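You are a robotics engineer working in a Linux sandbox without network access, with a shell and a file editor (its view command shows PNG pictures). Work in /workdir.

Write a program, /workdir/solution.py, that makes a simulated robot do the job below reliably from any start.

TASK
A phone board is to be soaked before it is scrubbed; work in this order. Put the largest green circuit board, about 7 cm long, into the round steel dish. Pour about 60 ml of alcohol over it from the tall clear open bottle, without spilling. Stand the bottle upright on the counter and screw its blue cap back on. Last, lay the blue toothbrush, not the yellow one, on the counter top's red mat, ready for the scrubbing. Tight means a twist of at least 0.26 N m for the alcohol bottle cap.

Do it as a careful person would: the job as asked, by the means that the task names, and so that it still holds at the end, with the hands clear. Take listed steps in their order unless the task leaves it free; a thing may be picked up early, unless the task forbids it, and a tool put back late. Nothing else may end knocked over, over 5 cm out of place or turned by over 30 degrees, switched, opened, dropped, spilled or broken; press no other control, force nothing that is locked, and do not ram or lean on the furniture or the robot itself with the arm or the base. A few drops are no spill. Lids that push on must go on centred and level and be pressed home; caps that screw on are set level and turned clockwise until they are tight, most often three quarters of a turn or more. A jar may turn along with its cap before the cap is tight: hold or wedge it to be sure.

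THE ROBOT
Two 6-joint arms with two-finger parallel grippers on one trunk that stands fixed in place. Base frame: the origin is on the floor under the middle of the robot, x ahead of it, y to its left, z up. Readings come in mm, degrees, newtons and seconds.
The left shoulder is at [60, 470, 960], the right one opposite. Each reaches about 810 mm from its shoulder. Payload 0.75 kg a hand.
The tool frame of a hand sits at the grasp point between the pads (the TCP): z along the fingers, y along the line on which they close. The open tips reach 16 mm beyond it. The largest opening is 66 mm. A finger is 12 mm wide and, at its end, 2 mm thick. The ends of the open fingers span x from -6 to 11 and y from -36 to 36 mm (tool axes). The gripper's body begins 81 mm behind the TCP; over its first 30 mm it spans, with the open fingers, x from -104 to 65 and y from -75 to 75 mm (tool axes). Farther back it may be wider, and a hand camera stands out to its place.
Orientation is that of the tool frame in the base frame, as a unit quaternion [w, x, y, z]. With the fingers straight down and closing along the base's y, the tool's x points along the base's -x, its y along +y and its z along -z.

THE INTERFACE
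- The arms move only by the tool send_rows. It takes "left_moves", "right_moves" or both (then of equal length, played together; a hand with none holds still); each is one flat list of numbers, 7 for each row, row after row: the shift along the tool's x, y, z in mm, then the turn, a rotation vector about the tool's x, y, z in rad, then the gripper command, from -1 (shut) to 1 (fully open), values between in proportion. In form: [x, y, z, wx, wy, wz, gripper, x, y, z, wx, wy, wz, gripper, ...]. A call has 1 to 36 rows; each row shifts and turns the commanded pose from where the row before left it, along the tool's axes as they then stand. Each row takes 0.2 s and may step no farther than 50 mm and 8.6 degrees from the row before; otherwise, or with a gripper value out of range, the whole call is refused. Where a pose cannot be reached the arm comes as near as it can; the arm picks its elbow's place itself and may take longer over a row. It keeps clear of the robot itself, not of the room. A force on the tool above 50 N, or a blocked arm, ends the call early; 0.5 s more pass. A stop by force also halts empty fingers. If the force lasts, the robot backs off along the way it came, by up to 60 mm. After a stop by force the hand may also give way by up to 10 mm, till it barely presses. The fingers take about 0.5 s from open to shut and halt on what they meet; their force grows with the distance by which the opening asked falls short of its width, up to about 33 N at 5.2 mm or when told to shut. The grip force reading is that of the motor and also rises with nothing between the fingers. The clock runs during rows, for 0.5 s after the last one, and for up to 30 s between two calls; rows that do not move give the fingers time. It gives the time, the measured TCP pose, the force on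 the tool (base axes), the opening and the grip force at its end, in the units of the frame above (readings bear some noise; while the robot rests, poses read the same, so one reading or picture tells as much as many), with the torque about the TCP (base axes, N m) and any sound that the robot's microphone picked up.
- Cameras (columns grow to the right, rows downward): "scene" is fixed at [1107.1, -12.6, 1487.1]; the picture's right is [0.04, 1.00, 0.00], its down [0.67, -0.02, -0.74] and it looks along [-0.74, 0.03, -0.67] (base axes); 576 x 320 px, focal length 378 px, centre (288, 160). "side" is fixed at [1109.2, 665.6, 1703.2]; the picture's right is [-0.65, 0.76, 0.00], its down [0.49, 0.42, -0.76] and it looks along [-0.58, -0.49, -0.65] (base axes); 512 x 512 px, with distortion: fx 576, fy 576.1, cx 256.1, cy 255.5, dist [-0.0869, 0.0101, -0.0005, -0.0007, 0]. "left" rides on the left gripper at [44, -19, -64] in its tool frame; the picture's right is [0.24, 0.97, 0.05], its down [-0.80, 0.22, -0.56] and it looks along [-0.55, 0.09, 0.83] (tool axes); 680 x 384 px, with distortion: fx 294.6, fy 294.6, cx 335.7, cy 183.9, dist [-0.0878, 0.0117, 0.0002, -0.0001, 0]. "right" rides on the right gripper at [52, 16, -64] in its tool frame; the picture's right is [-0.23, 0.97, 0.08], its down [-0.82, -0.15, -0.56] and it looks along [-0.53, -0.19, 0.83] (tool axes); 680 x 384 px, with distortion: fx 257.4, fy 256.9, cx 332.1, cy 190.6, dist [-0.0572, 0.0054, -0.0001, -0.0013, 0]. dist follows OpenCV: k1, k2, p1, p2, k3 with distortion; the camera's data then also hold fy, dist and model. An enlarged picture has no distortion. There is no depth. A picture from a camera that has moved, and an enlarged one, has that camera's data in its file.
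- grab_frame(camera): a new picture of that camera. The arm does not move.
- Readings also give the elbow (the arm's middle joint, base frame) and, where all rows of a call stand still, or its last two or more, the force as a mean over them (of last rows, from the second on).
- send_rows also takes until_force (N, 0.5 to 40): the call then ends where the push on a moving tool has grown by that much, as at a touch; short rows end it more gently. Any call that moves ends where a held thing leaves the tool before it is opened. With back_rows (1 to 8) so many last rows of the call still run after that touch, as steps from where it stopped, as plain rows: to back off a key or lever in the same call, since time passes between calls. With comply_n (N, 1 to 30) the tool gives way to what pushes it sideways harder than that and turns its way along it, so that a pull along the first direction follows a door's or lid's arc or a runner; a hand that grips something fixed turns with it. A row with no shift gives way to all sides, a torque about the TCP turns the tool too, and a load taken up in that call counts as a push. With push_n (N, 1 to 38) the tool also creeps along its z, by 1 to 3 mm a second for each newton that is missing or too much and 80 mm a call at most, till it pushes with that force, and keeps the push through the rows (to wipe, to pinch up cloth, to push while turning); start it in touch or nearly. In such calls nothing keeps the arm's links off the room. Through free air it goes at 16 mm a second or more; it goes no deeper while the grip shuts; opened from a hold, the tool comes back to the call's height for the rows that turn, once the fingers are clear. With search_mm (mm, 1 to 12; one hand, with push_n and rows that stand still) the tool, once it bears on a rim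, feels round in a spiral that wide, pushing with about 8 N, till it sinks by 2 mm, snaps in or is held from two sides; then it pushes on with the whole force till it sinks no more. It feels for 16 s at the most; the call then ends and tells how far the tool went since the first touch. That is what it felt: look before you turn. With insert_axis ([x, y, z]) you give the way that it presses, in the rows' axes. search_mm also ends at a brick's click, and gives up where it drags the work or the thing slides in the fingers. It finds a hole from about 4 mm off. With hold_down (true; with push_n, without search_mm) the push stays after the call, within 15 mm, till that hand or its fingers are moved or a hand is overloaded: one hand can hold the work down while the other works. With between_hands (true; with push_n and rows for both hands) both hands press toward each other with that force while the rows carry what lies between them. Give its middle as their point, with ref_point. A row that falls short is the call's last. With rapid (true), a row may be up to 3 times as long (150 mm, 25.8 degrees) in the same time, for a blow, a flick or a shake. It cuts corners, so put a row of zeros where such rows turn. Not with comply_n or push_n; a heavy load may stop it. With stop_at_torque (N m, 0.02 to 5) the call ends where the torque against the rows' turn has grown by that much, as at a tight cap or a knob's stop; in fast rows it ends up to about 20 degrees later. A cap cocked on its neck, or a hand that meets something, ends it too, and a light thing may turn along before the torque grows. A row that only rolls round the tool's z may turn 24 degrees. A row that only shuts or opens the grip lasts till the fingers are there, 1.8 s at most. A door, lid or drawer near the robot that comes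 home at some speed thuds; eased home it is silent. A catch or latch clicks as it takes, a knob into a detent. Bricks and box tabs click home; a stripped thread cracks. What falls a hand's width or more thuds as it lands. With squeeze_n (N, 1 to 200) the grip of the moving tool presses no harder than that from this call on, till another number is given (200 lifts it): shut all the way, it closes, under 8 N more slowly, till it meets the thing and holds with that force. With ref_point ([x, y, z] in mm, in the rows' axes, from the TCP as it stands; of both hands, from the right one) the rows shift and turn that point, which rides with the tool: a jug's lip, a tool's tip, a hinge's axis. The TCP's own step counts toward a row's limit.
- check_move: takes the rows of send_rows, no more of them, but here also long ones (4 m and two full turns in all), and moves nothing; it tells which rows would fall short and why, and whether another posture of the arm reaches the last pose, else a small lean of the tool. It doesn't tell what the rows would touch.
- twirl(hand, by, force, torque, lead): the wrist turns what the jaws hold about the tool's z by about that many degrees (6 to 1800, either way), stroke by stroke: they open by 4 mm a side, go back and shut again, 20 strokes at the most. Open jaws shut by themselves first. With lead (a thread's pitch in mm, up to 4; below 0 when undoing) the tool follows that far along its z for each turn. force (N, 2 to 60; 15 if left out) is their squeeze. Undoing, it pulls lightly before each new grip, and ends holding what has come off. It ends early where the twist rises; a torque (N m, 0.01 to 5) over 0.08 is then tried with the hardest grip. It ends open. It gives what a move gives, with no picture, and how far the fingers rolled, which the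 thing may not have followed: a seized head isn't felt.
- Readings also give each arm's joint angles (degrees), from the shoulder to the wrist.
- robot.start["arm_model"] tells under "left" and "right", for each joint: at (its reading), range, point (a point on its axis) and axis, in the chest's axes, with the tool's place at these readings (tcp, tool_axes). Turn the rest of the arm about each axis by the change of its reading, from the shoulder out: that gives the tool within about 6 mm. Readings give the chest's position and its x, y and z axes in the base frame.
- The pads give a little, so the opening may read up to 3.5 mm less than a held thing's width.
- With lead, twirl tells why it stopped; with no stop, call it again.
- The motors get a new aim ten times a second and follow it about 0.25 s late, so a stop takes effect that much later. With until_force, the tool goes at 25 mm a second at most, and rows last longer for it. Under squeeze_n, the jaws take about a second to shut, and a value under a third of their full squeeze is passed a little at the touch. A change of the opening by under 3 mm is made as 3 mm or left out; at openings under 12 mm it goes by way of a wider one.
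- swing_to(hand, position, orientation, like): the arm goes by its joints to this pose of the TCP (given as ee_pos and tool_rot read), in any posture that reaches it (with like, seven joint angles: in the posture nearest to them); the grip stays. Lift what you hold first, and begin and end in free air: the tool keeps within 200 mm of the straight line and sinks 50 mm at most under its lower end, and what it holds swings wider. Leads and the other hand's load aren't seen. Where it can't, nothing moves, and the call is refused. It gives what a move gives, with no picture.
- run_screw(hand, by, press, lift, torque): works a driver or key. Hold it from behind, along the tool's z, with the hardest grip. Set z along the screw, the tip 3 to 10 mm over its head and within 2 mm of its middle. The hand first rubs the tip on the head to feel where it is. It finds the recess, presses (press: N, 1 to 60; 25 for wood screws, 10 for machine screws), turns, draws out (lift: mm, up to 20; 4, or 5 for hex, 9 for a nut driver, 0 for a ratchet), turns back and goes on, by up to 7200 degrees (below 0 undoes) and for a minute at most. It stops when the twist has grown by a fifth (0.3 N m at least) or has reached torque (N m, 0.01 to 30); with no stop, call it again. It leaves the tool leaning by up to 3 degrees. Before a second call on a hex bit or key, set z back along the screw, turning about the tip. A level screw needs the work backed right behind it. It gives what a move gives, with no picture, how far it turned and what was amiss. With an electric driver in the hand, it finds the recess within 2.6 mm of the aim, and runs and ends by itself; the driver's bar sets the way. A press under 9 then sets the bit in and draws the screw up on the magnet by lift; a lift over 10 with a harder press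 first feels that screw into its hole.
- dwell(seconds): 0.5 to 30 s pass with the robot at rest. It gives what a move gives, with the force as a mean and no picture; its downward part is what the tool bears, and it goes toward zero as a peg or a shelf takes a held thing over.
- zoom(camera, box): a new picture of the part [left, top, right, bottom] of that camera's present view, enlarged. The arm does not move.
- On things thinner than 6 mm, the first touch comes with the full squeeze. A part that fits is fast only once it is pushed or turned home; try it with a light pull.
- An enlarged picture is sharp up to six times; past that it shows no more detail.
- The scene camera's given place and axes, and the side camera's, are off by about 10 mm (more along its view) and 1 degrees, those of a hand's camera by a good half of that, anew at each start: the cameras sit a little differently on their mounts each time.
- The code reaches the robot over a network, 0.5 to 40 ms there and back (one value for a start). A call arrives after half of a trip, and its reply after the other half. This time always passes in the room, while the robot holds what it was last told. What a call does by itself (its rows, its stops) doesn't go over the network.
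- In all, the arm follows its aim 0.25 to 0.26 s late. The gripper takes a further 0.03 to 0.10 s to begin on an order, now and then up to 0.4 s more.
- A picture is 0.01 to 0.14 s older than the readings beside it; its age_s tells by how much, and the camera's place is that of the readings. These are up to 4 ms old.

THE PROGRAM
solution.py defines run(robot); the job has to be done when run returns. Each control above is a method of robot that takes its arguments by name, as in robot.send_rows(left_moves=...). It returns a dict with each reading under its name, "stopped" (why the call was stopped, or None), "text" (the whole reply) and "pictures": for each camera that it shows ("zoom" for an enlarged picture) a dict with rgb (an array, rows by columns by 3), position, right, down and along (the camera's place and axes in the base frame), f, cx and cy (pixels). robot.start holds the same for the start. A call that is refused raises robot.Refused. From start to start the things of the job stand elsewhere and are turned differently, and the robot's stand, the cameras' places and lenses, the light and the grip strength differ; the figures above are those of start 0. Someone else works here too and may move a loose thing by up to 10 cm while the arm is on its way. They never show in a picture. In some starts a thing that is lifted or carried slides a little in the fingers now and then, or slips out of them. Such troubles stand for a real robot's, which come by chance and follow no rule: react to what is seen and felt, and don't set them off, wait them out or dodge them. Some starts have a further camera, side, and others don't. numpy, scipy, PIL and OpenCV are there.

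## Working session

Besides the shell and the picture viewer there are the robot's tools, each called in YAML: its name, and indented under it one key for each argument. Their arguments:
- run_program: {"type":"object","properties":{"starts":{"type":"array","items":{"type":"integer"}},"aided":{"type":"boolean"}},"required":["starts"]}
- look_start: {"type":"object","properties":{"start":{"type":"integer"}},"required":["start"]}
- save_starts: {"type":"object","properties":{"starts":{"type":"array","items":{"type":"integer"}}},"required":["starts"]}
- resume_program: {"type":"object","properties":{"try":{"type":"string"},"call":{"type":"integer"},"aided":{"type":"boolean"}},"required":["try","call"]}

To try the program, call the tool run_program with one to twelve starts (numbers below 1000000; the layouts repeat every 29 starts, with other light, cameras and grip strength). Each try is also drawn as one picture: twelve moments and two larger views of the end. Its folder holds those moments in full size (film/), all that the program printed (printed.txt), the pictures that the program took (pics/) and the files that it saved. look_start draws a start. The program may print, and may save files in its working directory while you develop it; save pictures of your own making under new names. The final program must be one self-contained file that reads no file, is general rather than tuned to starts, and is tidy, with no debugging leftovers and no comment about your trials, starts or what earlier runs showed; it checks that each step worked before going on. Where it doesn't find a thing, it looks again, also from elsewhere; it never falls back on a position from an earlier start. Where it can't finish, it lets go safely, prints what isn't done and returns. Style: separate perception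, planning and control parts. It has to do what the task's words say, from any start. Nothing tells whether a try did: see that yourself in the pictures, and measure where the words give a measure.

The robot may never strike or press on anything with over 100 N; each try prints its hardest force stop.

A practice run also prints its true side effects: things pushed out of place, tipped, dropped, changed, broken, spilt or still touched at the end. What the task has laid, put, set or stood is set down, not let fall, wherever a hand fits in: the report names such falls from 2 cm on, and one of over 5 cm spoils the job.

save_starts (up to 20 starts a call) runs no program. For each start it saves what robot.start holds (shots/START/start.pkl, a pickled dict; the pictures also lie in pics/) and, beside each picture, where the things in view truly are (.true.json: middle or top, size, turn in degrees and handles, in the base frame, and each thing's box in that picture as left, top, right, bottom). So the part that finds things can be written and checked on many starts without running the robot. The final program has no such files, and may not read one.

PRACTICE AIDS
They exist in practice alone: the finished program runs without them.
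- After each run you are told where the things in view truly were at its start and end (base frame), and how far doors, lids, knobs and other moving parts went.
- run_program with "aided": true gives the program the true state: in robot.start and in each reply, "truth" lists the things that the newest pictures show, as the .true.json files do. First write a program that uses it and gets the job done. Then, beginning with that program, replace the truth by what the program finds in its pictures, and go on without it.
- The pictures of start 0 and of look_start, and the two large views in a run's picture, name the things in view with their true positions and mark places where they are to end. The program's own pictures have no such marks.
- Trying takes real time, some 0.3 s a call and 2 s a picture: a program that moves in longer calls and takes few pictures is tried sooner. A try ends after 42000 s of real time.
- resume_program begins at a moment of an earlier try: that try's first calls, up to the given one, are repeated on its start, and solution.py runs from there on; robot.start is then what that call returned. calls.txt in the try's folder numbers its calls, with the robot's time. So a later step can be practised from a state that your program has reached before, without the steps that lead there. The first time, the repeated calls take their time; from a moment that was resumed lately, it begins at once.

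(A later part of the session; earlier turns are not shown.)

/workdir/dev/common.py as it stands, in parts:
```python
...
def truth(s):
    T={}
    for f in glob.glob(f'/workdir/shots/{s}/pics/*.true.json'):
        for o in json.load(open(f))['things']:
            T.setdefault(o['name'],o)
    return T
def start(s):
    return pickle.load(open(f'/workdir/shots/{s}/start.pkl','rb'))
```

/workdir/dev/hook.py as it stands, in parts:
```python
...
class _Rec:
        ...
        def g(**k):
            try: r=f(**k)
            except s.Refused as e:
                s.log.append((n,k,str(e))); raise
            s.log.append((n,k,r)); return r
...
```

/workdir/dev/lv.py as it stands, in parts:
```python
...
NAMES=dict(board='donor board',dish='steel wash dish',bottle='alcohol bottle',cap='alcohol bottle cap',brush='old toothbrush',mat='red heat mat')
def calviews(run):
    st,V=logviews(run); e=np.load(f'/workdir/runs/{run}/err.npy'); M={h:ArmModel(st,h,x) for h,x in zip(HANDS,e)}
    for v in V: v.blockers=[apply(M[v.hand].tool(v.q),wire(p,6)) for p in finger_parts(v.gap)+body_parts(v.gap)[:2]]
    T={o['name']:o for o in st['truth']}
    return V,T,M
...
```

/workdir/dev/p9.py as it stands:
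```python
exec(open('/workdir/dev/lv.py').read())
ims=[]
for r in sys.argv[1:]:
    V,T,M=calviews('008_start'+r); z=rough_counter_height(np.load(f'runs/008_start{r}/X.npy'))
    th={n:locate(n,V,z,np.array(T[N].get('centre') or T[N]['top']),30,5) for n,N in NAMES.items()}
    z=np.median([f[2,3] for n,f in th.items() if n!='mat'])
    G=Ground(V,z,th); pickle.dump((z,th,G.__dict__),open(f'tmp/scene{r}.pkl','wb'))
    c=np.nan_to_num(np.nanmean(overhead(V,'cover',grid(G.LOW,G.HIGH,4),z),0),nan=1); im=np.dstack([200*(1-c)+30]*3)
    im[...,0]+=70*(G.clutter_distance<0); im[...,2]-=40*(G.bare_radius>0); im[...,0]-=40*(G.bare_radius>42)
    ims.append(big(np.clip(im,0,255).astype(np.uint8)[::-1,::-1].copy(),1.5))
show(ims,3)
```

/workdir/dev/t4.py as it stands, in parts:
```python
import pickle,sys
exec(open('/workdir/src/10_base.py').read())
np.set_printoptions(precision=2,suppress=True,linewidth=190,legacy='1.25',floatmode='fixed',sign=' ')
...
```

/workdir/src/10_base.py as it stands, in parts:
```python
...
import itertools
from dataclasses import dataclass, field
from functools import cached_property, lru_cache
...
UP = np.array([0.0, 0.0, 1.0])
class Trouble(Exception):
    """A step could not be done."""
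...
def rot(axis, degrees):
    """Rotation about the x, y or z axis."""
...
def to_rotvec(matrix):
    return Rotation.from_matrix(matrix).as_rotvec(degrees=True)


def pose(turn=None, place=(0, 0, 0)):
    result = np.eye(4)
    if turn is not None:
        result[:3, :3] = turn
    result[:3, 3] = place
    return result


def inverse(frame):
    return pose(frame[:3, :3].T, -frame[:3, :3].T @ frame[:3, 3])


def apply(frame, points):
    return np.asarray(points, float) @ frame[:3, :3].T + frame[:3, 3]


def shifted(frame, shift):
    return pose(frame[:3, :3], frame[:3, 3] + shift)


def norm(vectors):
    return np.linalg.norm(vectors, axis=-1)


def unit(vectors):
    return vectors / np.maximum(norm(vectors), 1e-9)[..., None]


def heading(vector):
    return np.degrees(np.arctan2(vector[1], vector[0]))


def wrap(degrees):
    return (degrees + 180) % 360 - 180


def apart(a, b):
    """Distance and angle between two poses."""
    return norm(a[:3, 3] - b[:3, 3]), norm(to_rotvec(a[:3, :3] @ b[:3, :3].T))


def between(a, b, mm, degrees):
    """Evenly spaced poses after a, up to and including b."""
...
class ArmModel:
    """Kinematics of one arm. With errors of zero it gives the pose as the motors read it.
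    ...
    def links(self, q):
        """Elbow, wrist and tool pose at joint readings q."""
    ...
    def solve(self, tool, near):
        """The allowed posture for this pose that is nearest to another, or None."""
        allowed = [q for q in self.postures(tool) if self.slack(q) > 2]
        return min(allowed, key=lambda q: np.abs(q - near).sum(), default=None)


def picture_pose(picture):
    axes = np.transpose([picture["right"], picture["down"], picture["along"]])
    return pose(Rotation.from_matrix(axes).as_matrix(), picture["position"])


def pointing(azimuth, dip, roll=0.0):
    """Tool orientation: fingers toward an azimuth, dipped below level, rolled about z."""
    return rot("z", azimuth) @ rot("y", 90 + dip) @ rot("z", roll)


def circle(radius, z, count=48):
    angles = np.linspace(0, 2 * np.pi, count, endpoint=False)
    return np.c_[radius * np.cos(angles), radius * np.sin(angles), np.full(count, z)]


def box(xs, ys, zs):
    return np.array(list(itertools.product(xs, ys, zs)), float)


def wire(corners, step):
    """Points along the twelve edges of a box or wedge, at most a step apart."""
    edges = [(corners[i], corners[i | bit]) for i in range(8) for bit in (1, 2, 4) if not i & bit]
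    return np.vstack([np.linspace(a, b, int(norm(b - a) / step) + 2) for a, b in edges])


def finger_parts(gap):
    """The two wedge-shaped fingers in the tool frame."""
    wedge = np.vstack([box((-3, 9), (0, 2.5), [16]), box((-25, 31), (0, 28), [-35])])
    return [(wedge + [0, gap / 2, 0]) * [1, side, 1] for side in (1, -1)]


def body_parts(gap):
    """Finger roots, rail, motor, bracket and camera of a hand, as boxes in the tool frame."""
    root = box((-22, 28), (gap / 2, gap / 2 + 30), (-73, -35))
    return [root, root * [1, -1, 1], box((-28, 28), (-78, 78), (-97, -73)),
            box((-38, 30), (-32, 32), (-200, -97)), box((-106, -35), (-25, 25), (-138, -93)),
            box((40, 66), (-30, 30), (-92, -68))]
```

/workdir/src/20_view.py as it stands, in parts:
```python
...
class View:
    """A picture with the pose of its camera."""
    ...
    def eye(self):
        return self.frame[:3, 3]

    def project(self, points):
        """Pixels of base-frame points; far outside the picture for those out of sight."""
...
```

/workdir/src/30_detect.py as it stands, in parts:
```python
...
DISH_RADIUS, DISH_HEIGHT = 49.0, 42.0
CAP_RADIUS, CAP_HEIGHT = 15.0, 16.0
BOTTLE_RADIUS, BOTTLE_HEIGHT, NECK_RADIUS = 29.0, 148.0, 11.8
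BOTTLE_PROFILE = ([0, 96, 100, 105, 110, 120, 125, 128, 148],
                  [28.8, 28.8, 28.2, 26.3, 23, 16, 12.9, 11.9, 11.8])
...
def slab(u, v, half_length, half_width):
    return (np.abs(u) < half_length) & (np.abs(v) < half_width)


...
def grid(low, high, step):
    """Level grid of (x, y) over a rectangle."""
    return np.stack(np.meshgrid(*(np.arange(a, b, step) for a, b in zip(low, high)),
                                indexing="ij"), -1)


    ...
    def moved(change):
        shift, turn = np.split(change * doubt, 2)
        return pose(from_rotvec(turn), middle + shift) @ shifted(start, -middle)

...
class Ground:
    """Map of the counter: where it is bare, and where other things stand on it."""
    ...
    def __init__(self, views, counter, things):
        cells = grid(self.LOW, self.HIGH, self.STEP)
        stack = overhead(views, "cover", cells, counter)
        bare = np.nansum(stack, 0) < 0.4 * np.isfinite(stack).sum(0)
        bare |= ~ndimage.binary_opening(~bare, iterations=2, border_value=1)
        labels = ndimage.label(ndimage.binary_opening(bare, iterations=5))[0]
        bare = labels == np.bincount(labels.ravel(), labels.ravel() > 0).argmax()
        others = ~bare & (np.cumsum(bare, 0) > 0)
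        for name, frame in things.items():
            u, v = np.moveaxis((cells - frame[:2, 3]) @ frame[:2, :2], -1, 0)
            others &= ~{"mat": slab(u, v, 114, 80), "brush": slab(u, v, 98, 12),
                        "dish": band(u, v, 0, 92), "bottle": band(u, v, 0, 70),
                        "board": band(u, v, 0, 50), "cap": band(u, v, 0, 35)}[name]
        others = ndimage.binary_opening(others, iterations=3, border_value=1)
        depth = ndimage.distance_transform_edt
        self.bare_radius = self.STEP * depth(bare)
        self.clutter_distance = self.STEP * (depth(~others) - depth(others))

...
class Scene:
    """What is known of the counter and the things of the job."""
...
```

View /workdir/tmp/m.png

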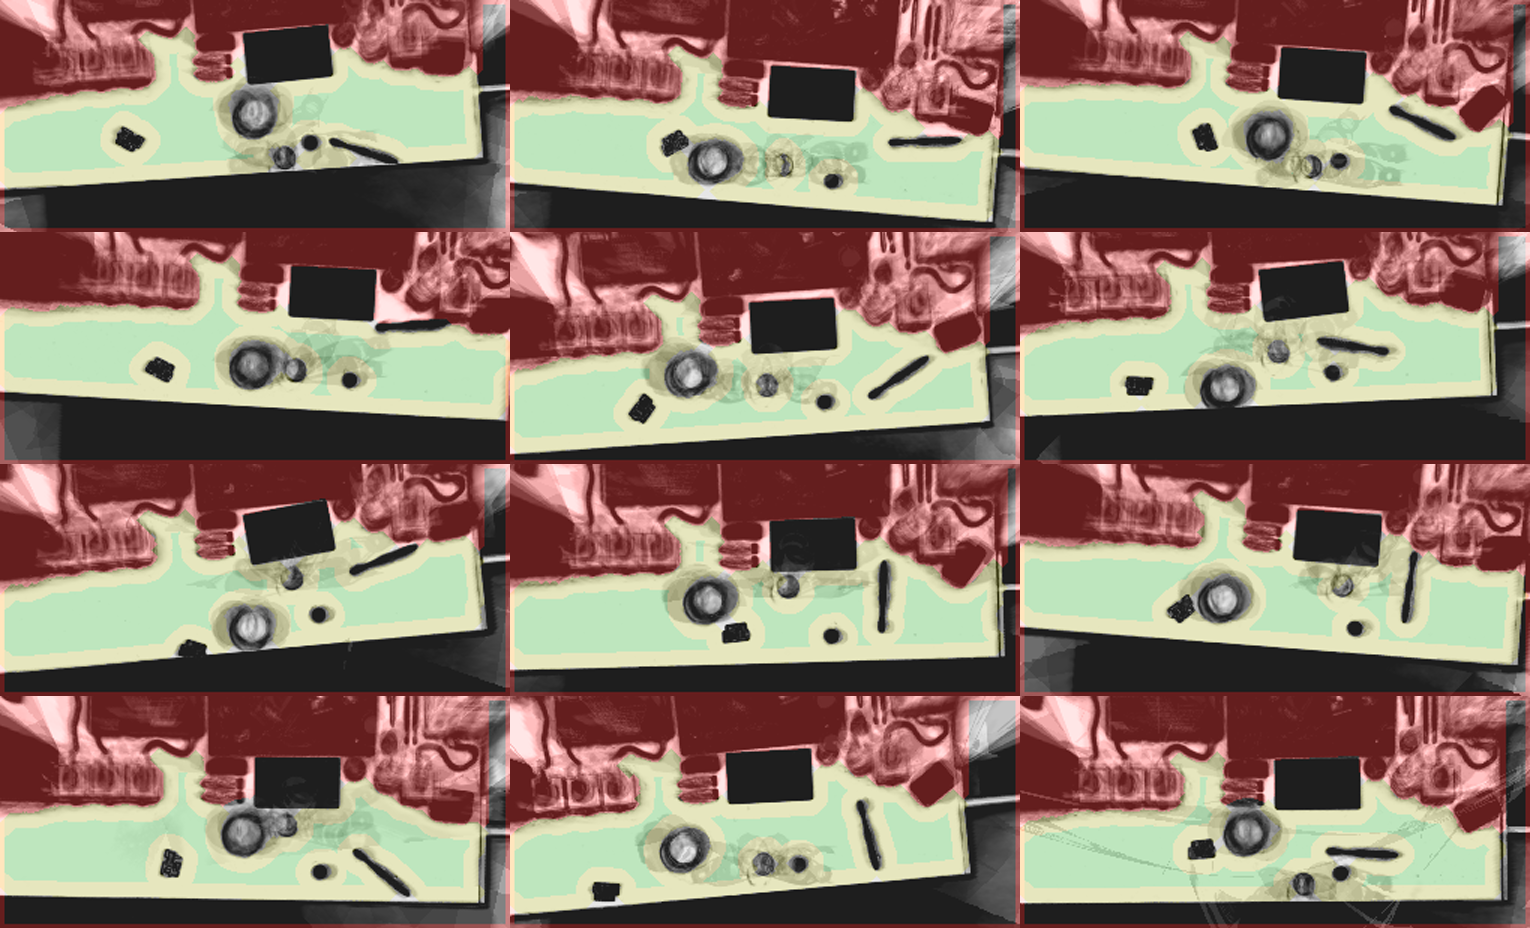

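```bash
cd /workdir && sed -i 's/others = ndimage.binary_opening(others, iterations=3, border_value=1)/others = ndimage.binary_opening(others, iterations=3)/' src/30_detect.py && cat > src/50_plan.py <<'E'
# ======================================================================================
# Planning
# ======================================================================================

WIDEST_GAP = 66.0
FINGERTIP = np.array([3.0, 0.0, 16.0])
PLATFORM_FRONT, PLATFORM_TOP = 208.0, 880.0
CLUTTER_HEIGHT = 112.0
SAFE_TILT = 66.0

# Upright cylinders (x, radius, height) that enclose each thing.
HULLS = {"board": [(-14, 29, 4), (14, 29, 4)], "dish": [(0, 50, 43)], "cap": [(0, 15.5, 16)],
         "bottle": [(0, 29.5, 106), (0, 25, 114), (0, 20, 122), (0, 15.5, 151)],
         "brush": [(x, 9, 14) for x in range(-84, 85, 14)], "mat": []}
# Points on the skin of the things that are carried.
SKINS = {"board": wire(box((-31, 31), (-21, 21), (0, 4)), 22),
         "brush": wire(box((-92, 92), (-5, 5), (2, 12)), 22),
         "cap": np.vstack([circle(CAP_RADIUS, z, 10) for z in (0, CAP_HEIGHT)]),
         "bottle": np.vstack([circle(np.interp(z, *BOTTLE_PROFILE), z, 12)
                              for z in (0, 25, 50, 75, 96, 103, 110, 117, 124, 148)])}
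# Hand poses (x, y, z, azimuth, dip, roll) of the left arm, mirrored for the right, which
# cover the counter and turn every joint enough for the calibration.
SURVEY = [(410, 400, 1160, 30, 50, -160), (590, 370, 1040, 0, 40, 140),
          (380, 80, 1160, 20, 40, 180), (360, 280, 1040, 20, 40, 160),
          (340, 280, 1160, -40, 50, 60), (470, 400, 1040, -20, 40, 0),
          (300, 60, 1160, 0, 70, 60), (520, 290, 1040, -50, 80, -100),
          (310, -20, 1080, -10, 40, 0), (420, 390, 1160, -80, 50, 180),
          (440, 380, 1160, -50, 40, 180), (360, 380, 1160, -20, 50, -140)]
REST = (340, 400, 1090, -10, 90, 0)


def mirrored(hand, x, y, z, azimuth, dip, roll):
    side = 1 if hand == "left" else -1
    return pose(pointing(side * azimuth, dip, side * roll), [x, side * y, z])


def fine_steps(model, a, b, mm, degrees):
    """Postures after a up to b, so close that the tool steps at most mm and degrees."""
    count = int(np.abs(b - a).max() / (2 * degrees)) + 1
    while True:
        steps = np.linspace(a, b, count + 1)
        tools = [model.tool(q) for q in steps]
        worst = np.max([np.divide(apart(*pair), (mm, degrees)) for pair in zip(tools, tools[1:])])
        if worst <= 1:
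            return list(steps[1:])
        count = int(count * worst) + 1


def trace(model, q, tools):
    """Postures that lead from q in straight lines through the tool poses, or None."""
    path = []
    for before, after in zip([model.tool(q), *tools], tools):
        for tool in between(before, after, 15, 5):
            nearest = model.solve(tool, q)
            if nearest is None or np.abs(nearest - q).max() > 16:
                return None
            path.append(q := nearest)
    return path


def top_grasp(x, z, yaw, lean=0.0, roll=0.0):
    """Tool pose in a thing's frame, from above, with the fingertips at x and height z."""
    turn = rot("x", roll) @ pointing(yaw, 90 - lean)
    return pose(turn, [x, 0, z + 6 * abs(np.sin(np.radians(lean)))]) @ pose(None, -FINGERTIP)


def side_grasp(azimuth, dip, height):
    """Tool pose in the bottle's frame."""
    return pose(pointing(azimuth, dip), height * UP) @ pose(None, [0, 0, 4])


def pouring(dish, azimuth, tilt):
    """The bottle's frame when tipped toward an azimuth, with its lip low over the dish."""
    back = np.interp(tilt, [0, 30, SAFE_TILT], [82, 42, 14])
    frame = pose(rot("y", tilt), [-back, 0, 0]) @ pose(None, [-NECK_RADIUS, 0, -BOTTLE_HEIGHT])
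    heights = np.arange(BOTTLE_HEIGHT)
    x, _, z = apply(frame, np.c_[np.interp(heights, *BOTTLE_PROFILE), 0 * heights, heights]).T
    floor = np.interp(-x - DISH_RADIUS, [4, 9, 11], [DISH_HEIGHT + 7, DISH_HEIGHT, 14])
    return pose(rot("z", azimuth), dish[:3, 3] + np.max(floor - z) * UP) @ frame


def volume_kept(tilt):
    """The millilitres that stay in the bottle when it is held at a tilt for long."""
    z = np.arange(1.5, BOTTLE_HEIGHT)
    radii = np.interp(z, *BOTTLE_PROFILE) - BOTTLE_WALL
    edge = np.clip((radii[-1] - (BOTTLE_HEIGHT - z) / np.tan(np.radians(tilt))) / radii, -1, 1)
    return np.sum(radii ** 2 * (np.arccos(edge) - edge * np.sqrt(1 - edge ** 2))) / 1000


def tilt_keeping(volume):
    return brentq(lambda tilt: volume_kept(tilt) - np.clip(volume, 5, 250), 60, 110)


def height_in_dish(grasp, gap):
    """How low the board goes in the dish before fingers opened to a gap meet the rim."""
    points = apply(grasp, np.vstack([wire(part, 1.5) for part in finger_parts(gap)]))
    outside = norm(points[:, :2]) > DISH_RADIUS - 1
    return max(DISH_HEIGHT - points[outside, 2].min(), 2)


@lru_cache
def hand_points(gap):
    return np.unique(np.vstack([wire(part, 18) for part in finger_parts(gap)]
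                               + [wire(part, 28) for part in body_parts(gap)]), axis=0)


def arm_points(model, q, gap):
    """Points on the hand and along the forearm, and the radius that goes with each."""
    elbow, wrist, tool = model.links(q)
    hand = apply(tool, hand_points(round(gap)))
    return np.vstack([hand, np.linspace(wrist, elbow, 9)]), np.r_[np.zeros(len(hand)), [42] * 9]


@dataclass
class Choice:
    """A planned way to take or put a thing: the posture to start from and the pose to reach."""

    cost: float
    q: np.ndarray
    tool: np.ndarray


class Planner:
    """Chooses grasps and collision-free paths. It only reads the arms' state."""

    def __init__(self, scene):
        self.scene = scene

    def checker(self, arm, gap=None, held=None, skip=(), other=None):
        """A function that tells a posture's distance from known things and from clutter.

        held is the carried thing's (name, frame in the tool), other the other arm's posture.
        """
        scene = self.scene
        gap = arm.gap if gap is None else gap
        held = held or arm.held
        skip = {*skip, *(held or ())[:1]}
        hulls = np.array([[*apply(frame, [x, 0, height]), radius]
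                          for name, frame in scene.things.items() if name not in skip
                          for x, radius, height in HULLS[name]] + [[0, 0, 0, 0]])
        if other is not None:
            other_points, other_radii = arm_points(arm.other.model, other, WIDEST_GAP)
            trees = [(cKDTree(other_points[other_radii == r]), r) for r in np.unique(other_radii)]

        def room(q):
            points, radii = arm_points(arm.model, q, gap)
            if held:
                points = np.vstack([points, apply(arm.model.tool(q) @ held[1], SKINS[held[0]])])
                radii = np.r_[radii, np.zeros(len(points) - len(radii))]
            x, y, z = points.T
            aside = np.hypot(x[:, None] - hulls[:, 0], y[:, None] - hulls[:, 1]) - hulls[:, 3]
            known = [np.maximum(aside, z[:, None] - hulls[:, 2]).min(1), z - scene.counter + 12,
                     np.maximum(x - PLATFORM_FRONT, z - PLATFORM_TOP)]
            if other is not None:
                known += [tree.query(points, distance_upper_bound=140)[0] - r for tree, r in trees]
            clutter = np.maximum(scene.ground.read(scene.ground.clutter_distance, points),
                                 z - scene.counter - CLUTTER_HEIGHT)
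            return np.array([np.min(known - radii), np.min(clutter - radii)])

        return room

    @staticmethod
    def risk(arm, room, path):
        """The cost of passing close to things or to joint limits; infinite for a collision."""
        if path is None:
            return np.inf
        known, clutter = np.min([room(q) for q in path[::-2]], axis=0)
        slack = min(min(arm.model.slack(q), abs(q[4]) - 5) for q in path)
        if known < 2:
            return np.inf
        return 4 * max(12 - known, 0) + 2 * max(4 - clutter, 0) + 2 * max(9 - slack, 0)

    def approach(self, arm, room, options, back):
        """The best of several (cost, tool pose), reached in a straight line from back(pose)."""
        best = Choice(np.inf, None, None)
        for cost, tool in sorted(options, key=lambda option: option[0]):
            if cost >= best.cost:
                break
            for q in arm.model.postures(back(tool)):
                if arm.model.slack(q) > 2 and (q[4] > 0 or tool[2, 2] > -0.6):
                    path = trace(arm.model, q, [tool])
                    total = cost + self.risk(arm, room, path and [q, *path])
                    best = min(best, Choice(total, q, tool), key=lambda choice: choice.cost)
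        return best

    def route(self, arm, goal):
        """Postures from the arm's present one to a goal, over whatever stands between."""
        room = self.checker(arm, other=arm.other.q)
        ends = [arm.goal, goal]
        need = np.min([[28, 12], room(ends[0]) - 3, room(ends[1]) - 3], axis=0)
        rest = arm.model.postures(mirrored(arm.hand, *REST))[0]
        best = (-np.inf, None)
        for via, lift in itertools.product(([], [rest]), (0, 50, 110, 180, 260)):
            path = [self.raised(arm, ends[0], lift), *via, self.raised(arm, goal, lift), goal]
            spare = min(np.min(room(q) - need) for a, b in zip([ends[0], *path], path)
                        for q in fine_steps(arm.model, a, b, 25, 12))
            if spare >= 0:
                return path
            best = max(best, (spare, path), key=lambda pair: pair[0])
        if best[0] < -6:
            raise Trouble(f"the {arm.hand} arm has no free way")
        return best[1]

    def raised(self, arm, q, height):
        """A posture like q with the tool at least so high over the counter."""
        tool = arm.model.tool(q)
        lift = max(self.scene.counter + height - tool[2, 3], 0) * UP
        inward = unit((arm.model.shoulder - tool[:3, 3]) * [1, 1, 0])
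        found = (arm.model.solve(shifted(tool, lift + pull * inward), q) for pull in (0, 20, 50, 90))
        return next((p for p in found if p is not None), q) if lift.any() else q

    def vantage(self, arm, target, dip, distance, avoid=()):
        """A posture from which the arm's camera sees a target, but not along given azimuths."""
        room = self.checker(arm, other=arm.other.q)
        blockers, radii = arm_points(arm.other.model, arm.other.q, arm.other.gap)
        if "bottle" in self.scene.things:
            bottle = apply(self.scene.things["bottle"], np.outer(range(0, 150, 25), UP))
            if norm(bottle - target).min() > 30:
                blockers, radii = np.vstack([blockers, bottle]), np.r_[radii, [29] * len(bottle)]
        options = []
        for azimuth, drop in itertools.product(range(-180, 180, 15), (0, -6, 12)):
            sight = pointing(azimuth, dip - drop)[:, 2]
            nearer = (target - blockers) @ sight > 40
            free = (norm(np.cross(blockers - target, sight)) - radii)[nearer].min(initial=99)
            cost = 8 * abs(drop) + 8 * max(55 - free, 0)
            cost += sum(8 * max(60 - abs(wrap(azimuth - other)), 0) for other in avoid)
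            for roll in range(0, 360, 30):
                camera = pose(pointing(azimuth, dip - drop, roll) @ rot("x", -18),
                              target - distance * sight)
                for q in arm.model.postures(camera @ inverse(arm.model.mount))[:1]:
                    if arm.model.slack(q) > 5 and q[4] > 15:
                        options.append((cost + np.abs(q - arm.q) @ [1, 1, 1, 0.5, 0.5, 0.3], q))
        for _, q in sorted(options, key=lambda option: option[0]):
            if np.all(room(q) > [32, 15]):
                return q
        raise Trouble(f"the {arm.hand} camera finds no place to look from")

    def place(self, arm, name, grasp):
        """Where to put down the board or the brush, which is held with a given grasp."""
        room = self.checker(arm, GAPS[name][1], (name, inverse(grasp)),
                            ["dish"] if name == "board" else [])
        if name == "board":
            middle = self.scene.things["dish"][:3, 3] + height_in_dish(grasp, GAPS[name][1]) * UP
            options = [(0, pose(rot("z", yaw), middle) @ grasp) for yaw in range(0, 360, 10)]
            options = [(0.02 * apart(tool, arm.tool)[1], tool) for _, tool in options]
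        else:
            options = [(abs(roll) + abs(skew) + abs(shift), self.scene.things["mat"]
                        @ pose(rot("z", yaw + skew) @ rot("x", roll), [0, shift, 7])
                        @ shifted(grasp, -5 * UP))
                       for yaw in (0, 180) for skew in (-8, 0, 8) for shift in (-12, 0, 12)
                       for roll in range(-42, 43, 7)]
        return self.approach(arm, room, options, lambda tool: shifted(tool, HOVER[name] * UP))

    def pick(self, arm, name):
        """How to take the board, the cap or the brush from the counter."""
        if name == "board":
            grasps = [(2 * abs(lean), top_grasp(0.45 * lean * way, 0, 90 - 90 * way, lean))
                      for way in (1, -1) for lean in range(-30, 31, 5)]
        elif name == "brush":
            grasps = [(0.2 * x + 0.5 * abs(lean) + 1.5 * abs(roll),
                       top_grasp(x, 0.22 * abs(roll), yaw, lean, roll))
                      for x in (10, 40) for yaw in (0, 180) for lean in range(-30, 31, 15)
                      for roll in (-16, -8, 0, 8, 16)]
        else:
            grasps = [(0, top_grasp(0, 2.5, yaw)) for yaw in range(0, 360, 15)]
        room = self.checker(arm, GAPS[name][0], skip=[name])
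        best = Choice(np.inf, None, None)
        for cost, grasp in sorted(grasps, key=lambda option: option[0]):
            tool = self.scene.things[name] @ grasp
            cost += 0.03 * apart(tool, arm.tool)[1]
            if cost < best.cost:
                choice = self.approach(arm, room, [(cost, tool)], lambda t: shifted(t, 55 * UP))
                if choice.cost < best.cost and name != "cap":
                    choice.cost += self.place(arm, name, grasp).cost
                best = min(best, choice, key=lambda choice: choice.cost)
        return best

    def bottle_grasps(self, arm, bottle, styles):
        """Side grasps of the bottle standing at a frame, as (cost, tool pose)."""
        outward = heading(bottle[:3, 3] - arm.model.shoulder)
        return [(cost + 0.2 * abs(abs(swing) - 30),
                 pose(None, bottle[:3, 3]) @ side_grasp(outward + swing, dip, height))
                for cost, dip, height in styles for swing in range(-70, 71, 10)]

    def side_approach(self, arm, options):
        def back(tool):
            return shifted(tool, 12 * UP - 70 * unit(tool[:3, 2] * [1, 1, 0]))

        return self.approach(arm, self.checker(arm, WIDEST_GAP, skip=["bottle"]), options, back)

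    def steady(self, arm, bottle):
        """How to hold the standing bottle, low enough for the other hand to turn the cap."""
        return self.side_approach(arm, self.bottle_grasps(arm, bottle, [(0, 10, 72)]))

    def take_bottle(self, arm):
        """How to take the bottle so that it can be poured into the dish."""
        options = self.bottle_grasps(arm, self.scene.things["bottle"],
                                     [(0, 25, 62), (12, 25, 75), (30, 25, 88)])
        choices = sorted((self.side_approach(arm, [option]) for option in options),
                         key=lambda choice: choice.cost)
        for choice in choices[:6]:
            if choice.q is not None and self.pour(
                    arm, choice.q, inverse(self.scene.things["bottle"]) @ choice.tool):
                return choice
        return Choice(np.inf, None, None)

    def carry(self, arm, q, grasp, bottle):
        """Postures that carry the upright bottle to a frame, as low as is free; or None."""
        room = self.checker(arm, held=("bottle", inverse(grasp)))
        ends = [arm.model.tool(q) @ inverse(grasp), bottle]
        for height in (14, 32, 60, 125):
            over = [shifted(end, (self.scene.counter + height - end[2, 3]) * UP) for end in ends]
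            path = trace(arm.model, q, [frame @ grasp for frame in (*over, bottle)])
            if path:
                need = np.min([[14, 8], room(path[0]) - 2, room(path[-1]) - 2], axis=0)
                if all(np.all(room(step) >= need) for step in path):
                    return path
        return None

    def pour(self, arm, q, grasp):
        """The best way to pour from posture q, as a function from tilt to bottle frame."""
        dish = self.scene.things["dish"]
        room = self.checker(arm, held=("bottle", inverse(grasp)), skip=["dish", "board"])
        ways = []
        for azimuth, spin in itertools.product(range(-180, 180, 15), (-60, -40, 40, 60)):
            def frames(tilt, azimuth=azimuth, spin=spin):
                return pouring(dish, azimuth, tilt) @ pose(rot("z", spin - heading(grasp[:3, 2])))

            swing = abs(wrap(azimuth + spin - heading(arm.model.tool(q)[:3, 2])))
            first = arm.model.solve(frames(0) @ grasp, q) if swing < 100 else None
            if first is not None:
                tools = [frames(tilt) @ grasp for tilt in range(0, 105, 8)]
                risk = self.risk(arm, room, trace(arm.model, first, tools))
                ways.append((risk + 0.1 * swing + 0.3 * (60 - abs(spin)), frames, tools))
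        for cost, frames, tools in sorted(ways, key=lambda way: way[0]):
            path = self.carry(arm, q, grasp, frames(0)) if cost < np.inf else None
            if path and trace(arm.model, path[-1], tools):
                return frames
        return None

    def stand(self, arm, grasp, capper):
        """A path that stands the bottle on bare counter where both hands can work on it."""
        ground, things = self.scene.ground, self.scene.things
        now = arm.tool @ inverse(grasp)
        spots = grid((280, -200), (520, 160), 20).reshape(-1, 2)
        spots = spots[ground.read(ground.bare_radius, spots) > BOTTLE_RADIUS + 12]
        costs = (0.05 * norm(spots - now[:2, 3])
                 + 0.5 * np.maximum(norm(spots - capper.model.shoulder[:2]) - 490, 0)
                 + 0.3 * np.maximum(norm(spots - capper.other.model.shoulder[:2]) - 660, 0)
                 + 0.5 * np.maximum(100 - norm(spots - things["cap"][:2, 3]), 0)
                 + 0.5 * np.maximum(130 - norm(spots - things["dish"][:2, 3]), 0))
        best = (np.inf, None)
        for index in np.argsort(costs)[:40]:
            if costs[index] + 5 >= best[0]:
                break
            bottle = pose(None, [*spots[index], self.scene.counter])
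            if capper.model.solve(bottle @ top_grasp(0, BOTTLE_HEIGHT + 25, 0), capper.q) is None:
                continue
            cost = costs[index] + self.steady(capper.other, bottle).cost
            for swing in (0, 20, -20, 40, -40) if cost < best[0] else ():
                frame = bottle @ pose(rot("z", heading(now[:3, 0]) + swing))
                total = cost + self.side_approach(arm, [(0.1 * abs(swing), frame @ grasp)]).cost
                if total < best[0] and (path := self.carry(arm, arm.goal, grasp, frame)):
                    best = (total, path)
        note("stand", best[0])
        return best[1]


# Openings (to take, to let go) and the height from which each thing is put down.
GAPS = {"board": (60, 47), "cap": (48, 42), "brush": (28, 22)}
HOVER = {"board": 55, "brush": 40}

E
sed -i 's/^BOTTLE_RADIUS, BOTTLE_HEIGHT, NECK_RADIUS = 29.0, 148.0, 11.8/BOTTLE_RADIUS, BOTTLE_HEIGHT, BOTTLE_WALL, NECK_RADIUS = 29.0, 148.0, 0.8, 11.8/' src/30_detect.py
cat > src/60_control.py <<'E'
# ======================================================================================
# Control
# ======================================================================================

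class Arm:
    """Moves one arm along joint paths, making up for the sag and the play in its joints.

    A joint comes to rest short of its aim by a lead that depends on its load and on the way
    it last moved. The lead's three terms are learnt from the moves in free air; what they
    leave over at the present posture is kept as a trim for either way.
    """

    LEAD = np.array([[0, 0.15, 0], [-0.19, 0.3, 0.13], [-0.1, 0.13, 0.08],
                     [-0.35, 0.14, 0.15], [-0.3, 0.18, 0.2], [0, 0.2, 0]])
    LEAD_DOUBT = np.array([[0.03, 0.1, 0.03]] * 3 + [[0.3, 0.1, 0.2]] * 3)

    def __init__(self, robot, hand):
        self.robot, self.hand = robot, hand
        self.nominal = ArmModel(robot.start, hand)
        self.model = self.nominal
        self.grip, self.held = 1.0, None
        self.other = None
        self.lead = self.LEAD.copy()
        self.doubt = np.array([np.diag(row ** 2) for row in self.LEAD_DOUBT])
        self.read(robot.start)
        self.forget_aim()

    def read(self, reply):
        """Take in a reply; the rounded joint angles are sharpened by the position reading."""
        q = np.array(reply[self.hand + "_joint angles"])[ArmModel.MOVING]
        place = self.nominal.tool(q)[:3, 3]
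        lever = np.transpose([(self.nominal.tool(q + step)[:3, 3] - place) / 0.1
                              for step in 0.1 * np.eye(6)])
        miss = reply[self.hand + "_ee_pos"] - place
        self.q = q + lever.T @ np.linalg.solve(lever @ lever.T + 10 * np.eye(3), miss)
        self.gap = reply[self.hand + "_finger_gap"]
        self.reply = reply

    @property
    def tool(self):
        return self.model.tool(self.q)

    def forget_aim(self):
        """After a stop the robot takes the measured pose of each arm as its command."""
        self.aim, self.goal = self.q.copy(), self.q.copy()
        self.way, self.trim = np.zeros(6), np.zeros((2, 6))
        sag, *play = (self.lead * self._terms(self.q, np.ones(6))).T
        self.way = np.clip(-sag / np.maximum(sum(play), 0.05), -0.9, 0.9)

    def _terms(self, q, way):
        load = 1.7 if self.held and self.held[0] == "bottle" else 0.0
        torques = self.nominal.torques(q, load)
        return np.c_[torques, way, way * np.abs(torques)]

    def _aim_for(self, q):
        trim = (self.trim * [1 - self.way, 1 + self.way]).mean(0)
        return q + (self.lead * self._terms(q, self.way)).sum(1) + trim

    def _learn(self, moved):
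        for joint in np.flatnonzero(moved):
            terms = self._terms(self.q, self.way)[joint]
            surprise = (self.aim - self.q)[joint] - self.lead[joint] @ terms
            if abs(surprise) < 0.7:
                spread = self.doubt[joint] @ terms
                gain = spread / (terms @ spread + 0.02)
                self.lead[joint] += gain * surprise
                self.doubt[joint] -= np.outer(gain, spread)

    def swing(self, q):
        """Go to a posture by the joints; this also makes the robot's command known exactly."""
        self.goal, self.way, self.trim = q, np.zeros(6), np.zeros((2, 6))
        self.aim = self._aim_for(q)
        tool = self.nominal.tool(self.aim)
        self.read(self.robot.swing_to(
            hand=self.hand, position=tool[:3, 3].tolist(), like=np.insert(q, 2, 0).tolist(),
            orientation=Rotation.from_matrix(tool[:3, :3]).as_quat()[[3, 0, 1, 2]].tolist()))

    def send(self, aims, **options):
        """Command these joint aims, one a row. Returns why the arm stopped early, or None."""
        for first in range(0, len(aims), 36):
            rows = []
            for aim in aims[first:first + 36]:
                step = inverse(self.nominal.tool(self.aim)) @ self.nominal.tool(aim)
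                rows += [*step[:3, 3], *np.radians(to_rotvec(step[:3, :3])), self.grip]
                self.aim = np.array(aim)
            moves = {self.hand + "_moves": [float(value) for value in rows]}
            self.read(self.robot.send_rows(**moves, **options))
            if self.reply["stopped"]:
                note("stop", self.hand, self.reply["stopped"])
                self.forget_aim()
                self.other.forget_aim()
                return self.reply["stopped"]
        return None

    def play(self, goals, **options):
        """Pass one goal posture a row."""
        aims = []
        for goal in goals:
            change = goal - self.goal
            self.way = np.clip(self.way + np.clip(change / 0.08, -1, 1), -1, 1)
            self.trim = self.trim * np.exp(-np.abs(change[:5]).max() / 20)
            self.goal = goal
            aims += fine_steps(self.nominal, (aims or [self.aim])[-1], self._aim_for(goal), 49, 8.4)
        return self.send(aims + aims[-1:], **options)

    def follow(self, path, mm=36, degrees=7, free=True, **options):
        """Go through the postures of a path, at about mm and degrees a row at the most."""
        steps = [self.goal]
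        for q in path:
            steps += fine_steps(self.nominal, steps[-1], q, mm, degrees)
        tools = [self.nominal.tool(q) for q in steps]
        rows = np.maximum([np.divide(apart(*pair), (mm, degrees)).max()
                           for pair in zip(tools, tools[1:])],
                          np.abs(np.diff(steps, axis=0)).max(1) / 12)
        clock = np.r_[0, np.cumsum(rows + 1e-6)]
        pace = np.r_[0.5, np.ones(int(clock[-1])), 0.5]
        ticks = np.cumsum(pace) * clock[-1] / pace.sum()
        goals = np.transpose([np.interp(ticks, clock, joint) for joint in np.transpose(steps)])
        stopped = self.play([*goals, goals[-1]], **options)
        if free and not stopped:
            self._learn((np.abs(self.way) == 1) & (np.abs(goals[-1] - goals[-2]) > 0.1))
        return stopped

    def settle(self, mm=1.0, degrees=0.4, tries=8):
        """Nudge the aim until the arm stands at its goal. For use in free air."""
        tried = np.zeros((2, 6), bool)
        log = []
        for _ in range(tries):
            distance, angle = apart(self.tool, self.model.tool(self.goal))
            log.append(round(distance, 1))
            if distance < mm and angle < degrees:
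                break
            before = self.q
            miss = np.clip(self.goal - before, -1.5, 1.5)
            joints = np.flatnonzero(np.abs(miss) > np.array([1, 1, 1.5, 2.5, 2.5, 5]) * 0.045 * mm)
            ways = np.sign(miss[joints])
            slots = (ways > 0).astype(int), joints
            first_turn = (ways != self.way[joints]) & ~tried[slots]
            self.trim[slots] += (np.where(ways == self.way[joints], miss[joints], 0)
                                 - 0.08 * ways * first_turn)
            tried[slots] = True
            self.way[joints] = ways
            self.send([self._aim_for(self.goal)] * 3)
            beyond = (self.q - self.goal)[joints]
            self.trim[slots] -= np.where(ways * beyond > 0, beyond, 0)
        note("settle", log)

    def relax(self):
        """Stay where the arm stands, pressing on nothing."""
        self.goal, self.way = self.q.copy(), np.zeros(6)
        self.play([self.goal])

    def open_to(self, gap, **options):
        self.grip = float(np.clip(2 * gap / WIDEST_GAP - 1, -1, 1))
        return self.send([self.aim] * 3, **options)

    def blockers(self, q, gap):
        """The parts of this hand, as point sets that may hide things from a camera."""
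        return [apply(self.model.tool(q), wire(part, 6))
                for part in finger_parts(gap) + body_parts(gap)]

    def _view(self, picture):
        postures = self.nominal.postures(picture_pose(picture) @ inverse(self.nominal.mount))
        q = min(postures, key=lambda p: np.abs(p - self.q).sum(), default=self.q)
        view = View(picture, self.model.camera(q), self.hand, q, self.gap)
        view.blockers = (self.blockers(q, self.gap)[:4]
                         + self.other.blockers(self.other.q, self.other.gap))
        note("view", view)
        return view

    def look(self):
        return self._view(self.robot.grab_frame(camera=self.hand)["pictures"][self.hand])

    def zoom(self, points):
        """An enlarged picture that holds these points."""
        whole = View(self.robot.start["pictures"][self.hand], self.model.camera(self.q))
        pixels = whole.project(points)
        low = np.clip(pixels.min(0), 0, whole.size - 20)
        high = np.clip(pixels.max(0), low + 20, whole.size)
        reply = self.robot.zoom(camera=self.hand, box=[int(value) for value in (*low, *high)])
        return self._view(reply["pictures"]["zoom"])


E
cat > dev/p10.py <<'E'
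exec(open('/workdir/dev/lv.py').read())
import time
class Fake:
    def __init__(s,st): s.start=st
def setup(r):
    st=pickle.load(open(f'shots/{r}/start.pkl','rb')); z,th,g=pickle.load(open(f'tmp/scene{r}.pkl','rb')); G=Ground.__new__(Ground); G.__dict__=g
    L,R=Arm(Fake(st),'left'),Arm(Fake(st),'right'); L.other=R; R.other=L
    for a in (L,R): a.q=a.goal=a.model.postures(mirrored(a.hand,*REST))[0]
    S=Scene(z,G,th); return L,R,S,Planner(S)
def T(n,f):
    t=time.time(); x=f(); print(f'{n}:{getattr(x,"cost",x is not None):.0f}({time.time()-t:.1f})',end=' ',flush=True); return x
def note(*a):
    if a[0]=='stand': print('%.0f'%a[1],end=' ')
if __name__=='__main__':
  for r in sys.argv[1:]:
    L,R,S,P=setup(r); print(r,end=' '); rest=R.q
    c=T('board',lambda:P.pick(L,'board')); T('rt',lambda:P.route(L,c.q)); S.things.pop('board')
    T('van',lambda:P.vantage(R,S.things['bottle'][:3,3]+70*UP,48,230))
    c=T('take',lambda:P.take_bottle(R))
    if c.q is not None:
        T('rt',lambda:P.route(R,c.q)); g=inverse(S.things.pop('bottle'))@c.tool; R.q=R.goal=trace(R.model,c.q,[c.tool])[-1]
        f=T('pour',lambda:P.pour(R,R.q,g)); R.q=R.goal=P.carry(R,R.q,g,f(0))[-1]; print(int(g[2,3]),int(heading(c.tool[:3,2])),int(heading(R.tool[:3,2])),int(heading(f(90)[:3,2])),end=' ')
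        p=T('stand',lambda:P.stand(R,g,R))
        if p: S.things['bottle']=R.model.tool(p[-1])@inverse(g); print(S.things['bottle'][:2,3].round(),end=' ')
    R.q=R.goal=rest
    T('cap',lambda:P.pick(R,'cap')); S.things.pop('cap'); c=T('brush',lambda:P.pick(R,'brush')); print()
E
export OMP_NUM_THREADS=1; (python -W ignore dev/p9.py 0 1 4 5 7 8; python dev/p10.py 0 1 4 5 7 8) > tmp/a 2>&1 & (python -W ignore dev/p9.py 12 14 17 19 20 21; python dev/p10.py 12 14 17 19 20 21) > tmp/b 2>&1; wait; cat tmp/a tmp/b
```

```text
0 board:52(0.1) rt:1(0.0) van:1(0.1) take:0(0.3) rt:1(0.0) pour:1(0.2) 60 79 59 0 112 stand:1(0.1) [ 500. -140.] cap:inf(0.0) brush:62(2.7) 
1 board:19(0.0) rt:1(0.0) van:1(0.1) take:0(0.3) rt:1(0.0) pour:1(0.1) 60 82 95 135 20 stand:1(0.0) [ 320. -100.] cap:inf(0.0) brush:68(0.2) 
4 board:24(0.1) rt:1(0.0) van:1(0.1) take:0(0.3) rt:1(0.1) pour:1(0.2) 60 79 74 14 58 stand:1(0.1) [ 460. -140.] cap:inf(0.0) brush:43(0.4) 
5 board:24(0.1) rt:1(0.0) van:1(0.1) take:0(0.3) rt:1(0.1) pour:1(0.2) 60 72 74 14 47 stand:1(0.0) [ 400. -180.] cap:inf(0.0) brush:79(0.4) 
7 board:8(0.0) rt:1(0.0) van:1(0.1) take:inf(0.4) cap:0(0.0) brush:18(0.1) 
8 board:2(0.0) rt:1(0.0) van:1(0.1) take:0(0.4) rt:1(0.0) pour:1(0.1) 60 76 95 135 32 stand:1(0.0) [400. -80.] cap:36(0.0) brush:62(1.6) 
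12 board:5(0.0) rt:1(0.0) van:1(0.1) take:0(0.4) rt:1(0.1) pour:1(0.2) 60 9 34 75 inf stand:0(0.2) cap:0(0.0) brush:69(1.2) 
14 board:17(0.0) rt:1(0.0) van:1(0.1) take:0(0.3) rt:1(0.0) pour:1(0.1) 60 73 74 135 14 stand:1(0.0) [340. -80.] cap:1(0.0) brush:28(0.2) 
17 board:7(0.0) rt:1(0.0) van:1(0.1) take:0(0.3) rt:1(0.1) pour:1(0.1) 60 3 30 -29 22 stand:1(0.2) [ 400. -100.] cap:1(0.0) brush:16(0.1) 
19 board:13(0.1) rt:1(0.0) van:1(0.1) take:0(0.3) rt:1(0.1) pour:1(0.2) 60 13 29 90 43 stand:1(1.1) [ 440. -160.] cap:25(0.0) brush:16(0.1) 
20 board:15(0.0) rt:1(0.0) van:1(0.1) take:inf(0.4) cap:16(0.0) brush:48(1.1) 
21 board:4(0.0) rt:1(0.0) van:1(0.1) take:0(0.3) rt:1(0.0) pour:1(0.1) 60 86 79 119 24 stand:1(0.0) [400. -80.] cap:0(0.0) brush:22(0.2) 
```

```bash
cd /workdir && python - <<'E'
import re
s=open('src/30_detect.py').read()
s=s.replace('''        depth = ndimage.distance_transform_edt
        self.bare_radius = self.STEP * depth(bare)
''','''        top = cv2.fillConvexPoly(np.zeros(bare.shape, np.uint8),
                                 cv2.convexHull(cv2.findNonZero(bare.astype(np.uint8))), 1) > 0
        u, v = np.moveaxis((cells - things["mat"][:2, 3]) @ things["mat"][:2, :2], -1, 0)
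        depth = ndimage.distance_transform_edt
        self.bare_radius = self.STEP * depth(top & ~others & ~slab(u, v, 112, 56))
''')
open('src/30_detect.py','w').write(s)
s=open('src/10_base.py').read()
s=s.replace("def body_parts(gap):","def body_parts(gap, camera):").replace("box((40, 66), (-30, 30), (-92, -68))]","box((-10, 17), (-13, 13), (-26, -2)) + camera]")
open('src/10_base.py','w').write(s)
s=open('src/60_control.py').read()
s=s.replace("body_parts(gap)]","body_parts(gap, self.model.mount[:3, 3])]")
open('src/60_control.py','w').write(s)
s=open('dev/lv.py').read()
s=s.replace("body_parts(v.gap)","body_parts(v.gap,0)")
open('dev/lv.py','w').write(s)
s=open('src/50_plan.py').read()
s=s.replace('''def hand_points(gap):
    return np.unique(np.vstack([wire(part, 18) for part in finger_parts(gap)]
                               + [wire(part, 28) for part in body_parts(gap)]), axis=0)''','''def hand_points(model, gap):
    body = body_parts(gap, model.mount[:3, 3])
    return np.unique(np.vstack([wire(part, 18) for part in finger_parts(gap)]
                               + [wire(part, 28) for part in body]), axis=0)''').replace("hand_points(round(gap))","hand_points(model, round(gap))")
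a=s.index('    def take_bottle'); b=s.index('    def carry')
s=s[:a]+'''    def take_bottle(self, arm):
        """How to take the bottle so that it can be poured into the dish."""
        bottle = self.scene.things["bottle"]
        choices = [self.side_approach(arm, self.bottle_grasps(arm, bottle, *style))
                   for style in ((0, 22, 64), (6, 10, 75), (12, 25, 78), (24, 10, 88))]
        for choice in sorted(choices, key=lambda choice: choice.cost):
            if choice.cost < np.inf and self.pour(
                    arm, arm.model.solve(choice.tool, choice.q), inverse(bottle) @ choice.tool):
                return choice
        return Choice(np.inf, None, None)

'''+s[b:]
s=s.replace("def bottle_grasps(self, arm, bottle, styles):","def bottle_grasps(self, arm, bottle, cost, dip, height):").replace("for cost, dip, height in styles for swing in range(-70, 71, 10)]","for swing in range(-72, 73, 6)]").replace("bottle, [(0, 10, 72)]))","bottle, 0, 10, 72))")
a=s.index('    def stand(');b=s.index('        note("stand"')
s=s[:a]+'''    def stand(self, arm, grasp, capper):
        """A path that stands the bottle on bare counter where both hands can work on it."""
        ground, things = self.scene.ground, self.scene.things
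        now = arm.tool @ inverse(grasp)
        spots = grid((280, -240), (560, 200), 14).reshape(-1, 2)

        def gap_to(*points):
            return np.min([norm(spots - point[:2]) for point in points], axis=0)

        brush, mat = (gap_to(*apply(things[name], box((-70, 0, 70), [0], [0])))
                      for name in ("brush", "mat"))
        cap, dish = gap_to(things["cap"][:3, 3]), gap_to(things["dish"][:3, 3])
        bare = ground.read(ground.bare_radius, spots)
        excess = np.maximum([gap_to(now[:3, 3]), gap_to(capper.model.shoulder) - 500, 115 - cap,
                             115 - dish, 110 - brush, 170 - mat, 55 - bare], 0)
        costs = [0.03, 0.4, 0.6, 0.5, 0.5, 0.3, 1.0] @ excess
        free = np.flatnonzero((bare > 38) & (cap > 75) & (dish > 88) & (brush > 60))
        best = (np.inf, None)
        for index in free[np.argsort(costs[free])]:
            if costs[index] + 8 >= best[0]:
                break
            bottle = pose(None, [*spots[index], self.scene.counter])
            if capper.model.solve(bottle @ top_grasp(0, BOTTLE_HEIGHT + 22, 0), capper.q) is None:
                continue
            later = Planner(replace(self.scene, things={**things, "bottle": bottle}))
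            cost = costs[index] + later.steady(capper.other, bottle).cost
            cost += later.pick(capper, "cap").cost if cost < best[0] else 0
            for swing in (0, 25, -25, 50, -50) if cost < best[0] else ():
                frame = bottle @ pose(rot("z", heading(now[:3, 0]) + swing))
                total = cost + self.side_approach(arm, [(0.1 * abs(swing), frame @ grasp)]).cost
                if total < best[0] and (path := self.carry(arm, arm.goal, grasp, frame)):
                    best = (total, path)
'''+s[b:]
s=s.replace("        held = held or arm.held\n","").replace("room = self.checker(arm, other=arm.other.q)","room = self.checker(arm, held=arm.held, other=arm.other.q)")
open('src/50_plan.py','w').write(s)
E
sed -i 's/import dataclass, field/import dataclass, field, replace/' src/10_base.py
python -W ignore dev/p9.py 21 && cat > dev/mkscene.py <<'E'
exec(open('/workdir/dev/lv.py').read()); sys.path.insert(0,'dev'); from common import truth
_,_,g=pickle.load(open('tmp/scene21.pkl','rb'))
def fr(o,z): return pose(rot('z',o['yaw']),[*(o.get('centre') or o['top'])[:2],z])
C0=fr(truth(21)['repair counter'],0); cells=grid(Ground.LOW,Ground.HIGH,4)
for s in range(29):
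    T=truth(s); z=T['repair counter']['top'][2]; M=C0@inverse(fr(T['repair counter'],0)); p=(cells@M[:2,:2].T+M[:2,3]-Ground.LOW)/4
    pickle.dump((z,{n:fr(T[N],z) for n,N in NAMES.items()},{k:ndimage.map_coordinates(v,np.moveaxis(p,-1,0),order=1,mode='nearest') for k,v in g.items()}),open(f'tmp/syn{s}.pkl','wb'))
E
python dev/mkscene.py; sed -i 's#tmp/scene{r}#tmp/syn{r}#; s/print(f.{n}:{getattr.*flush=True); return x/c=getattr(x,"cost",x is not None); t=time.time()-t; print("" if c is True else f"{n}:{c:.0f} ",f"({n} {t:.0f}s) " if t>1.5 else "",end="",sep=""); return x/' dev/p10.py
export OMP_NUM_THREADS=1; python dev/p10.py $(seq 0 13) > tmp/a 2>&1 & python dev/p10.py $(seq 14 28) > tmp/b 2>&1; wait; cat tmp/a tmp/b
```

```text
0 board:52 take:0 62 79 60 0 36 [406. -44.] cap:1 brush:62 (brush 2s) 
1 board:18 take:0 62 82 95 135 9 [336. -58.] cap:0 brush:36 
2 board:1 take:0 62 77 95 135 17 [364. -44.] cap:1 brush:40 
3 board:24 take:0 62 74 95 135 51 (stand 2s) [434. -58.] cap:5 brush:44 (brush 2s) 
4 board:21 take:0 62 79 75 14 23 [364. -72.] cap:1 brush:34 
5 board:25 take:0 62 72 74 14 8 [ 406. -142.] cap:1 brush:43 
6 board:0 take:0 62 80 95 135 44 (stand 2s) [420. -58.] cap:1 brush:30 
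7 board:1 take:inf cap:0 brush:19 
8 board:2 take:8 74 28 45 105 inf stand:0 cap:0 brush:56 (brush 2s) 
9 board:0 take:0 62 11 25 -14 45 (stand 5s) [ 476. -128.] cap:0 brush:18 
10 board:2 take:0 62 10 45 105 48 (stand 3s) [406. -44.] cap:1 brush:34 
11 board:1 take:0 62 70 95 135 18 [ 420. -114.] cap:1 brush:28 
12 board:2 take:0 62 9 14 75 66 (stand 2s) [ 476. -100.] cap:5 brush:51 
13 board:39 take:0 62 72 90 29 43 [ 364. -226.] cap:1 brush:47 
14 board:20 take:0 62 13 44 -14 36 (stand 3s) [392. -58.] cap:0 brush:17 
15 board:12 take:0 62 65 89 29 84 [ 490. -114.] cap:5 brush:26 
16 board:1 take:1 62 80 74 135 35 [350.  -2.] cap:1 brush:26 
17 board:1 take:0 62 3 30 -29 22 [ 448. -128.] cap:0 brush:12 
18 board:18 take:4 62 87 75 14 16 [392. -72.] cap:1 brush:47 
19 board:11 take:0 62 72 74 14 5 [336. -58.] cap:1 brush:17 
20 board:92 take:inf cap:4 brush:49 
21 board:2 take:0 62 86 79 119 7 [336. -58.] cap:0 brush:16 
22 board:2 take:4 62 94 80 119 8 [350. -72.] cap:1 brush:9 
23 board:2 take:0 62 64 79 119 8 [350. -72.] cap:1 brush:8 
24 board:1 take:0 62 79 74 135 9 [378. -86.] cap:0 brush:14 
25 board:0 take:0 62 64 79 119 7 [378. -86.] cap:0 brush:26 
26 board:2 take:0 62 73 95 135 36 (stand 2s) [434. -72.] cap:2 brush:30 
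27 board:3 take:0 62 63 120 59 35 [ 448. -128.] cap:0 brush:18 
28 board:2 take:2 62 72 105 45 35 (stand 3s) [ 322. -128.] cap:0 brush:2 
```

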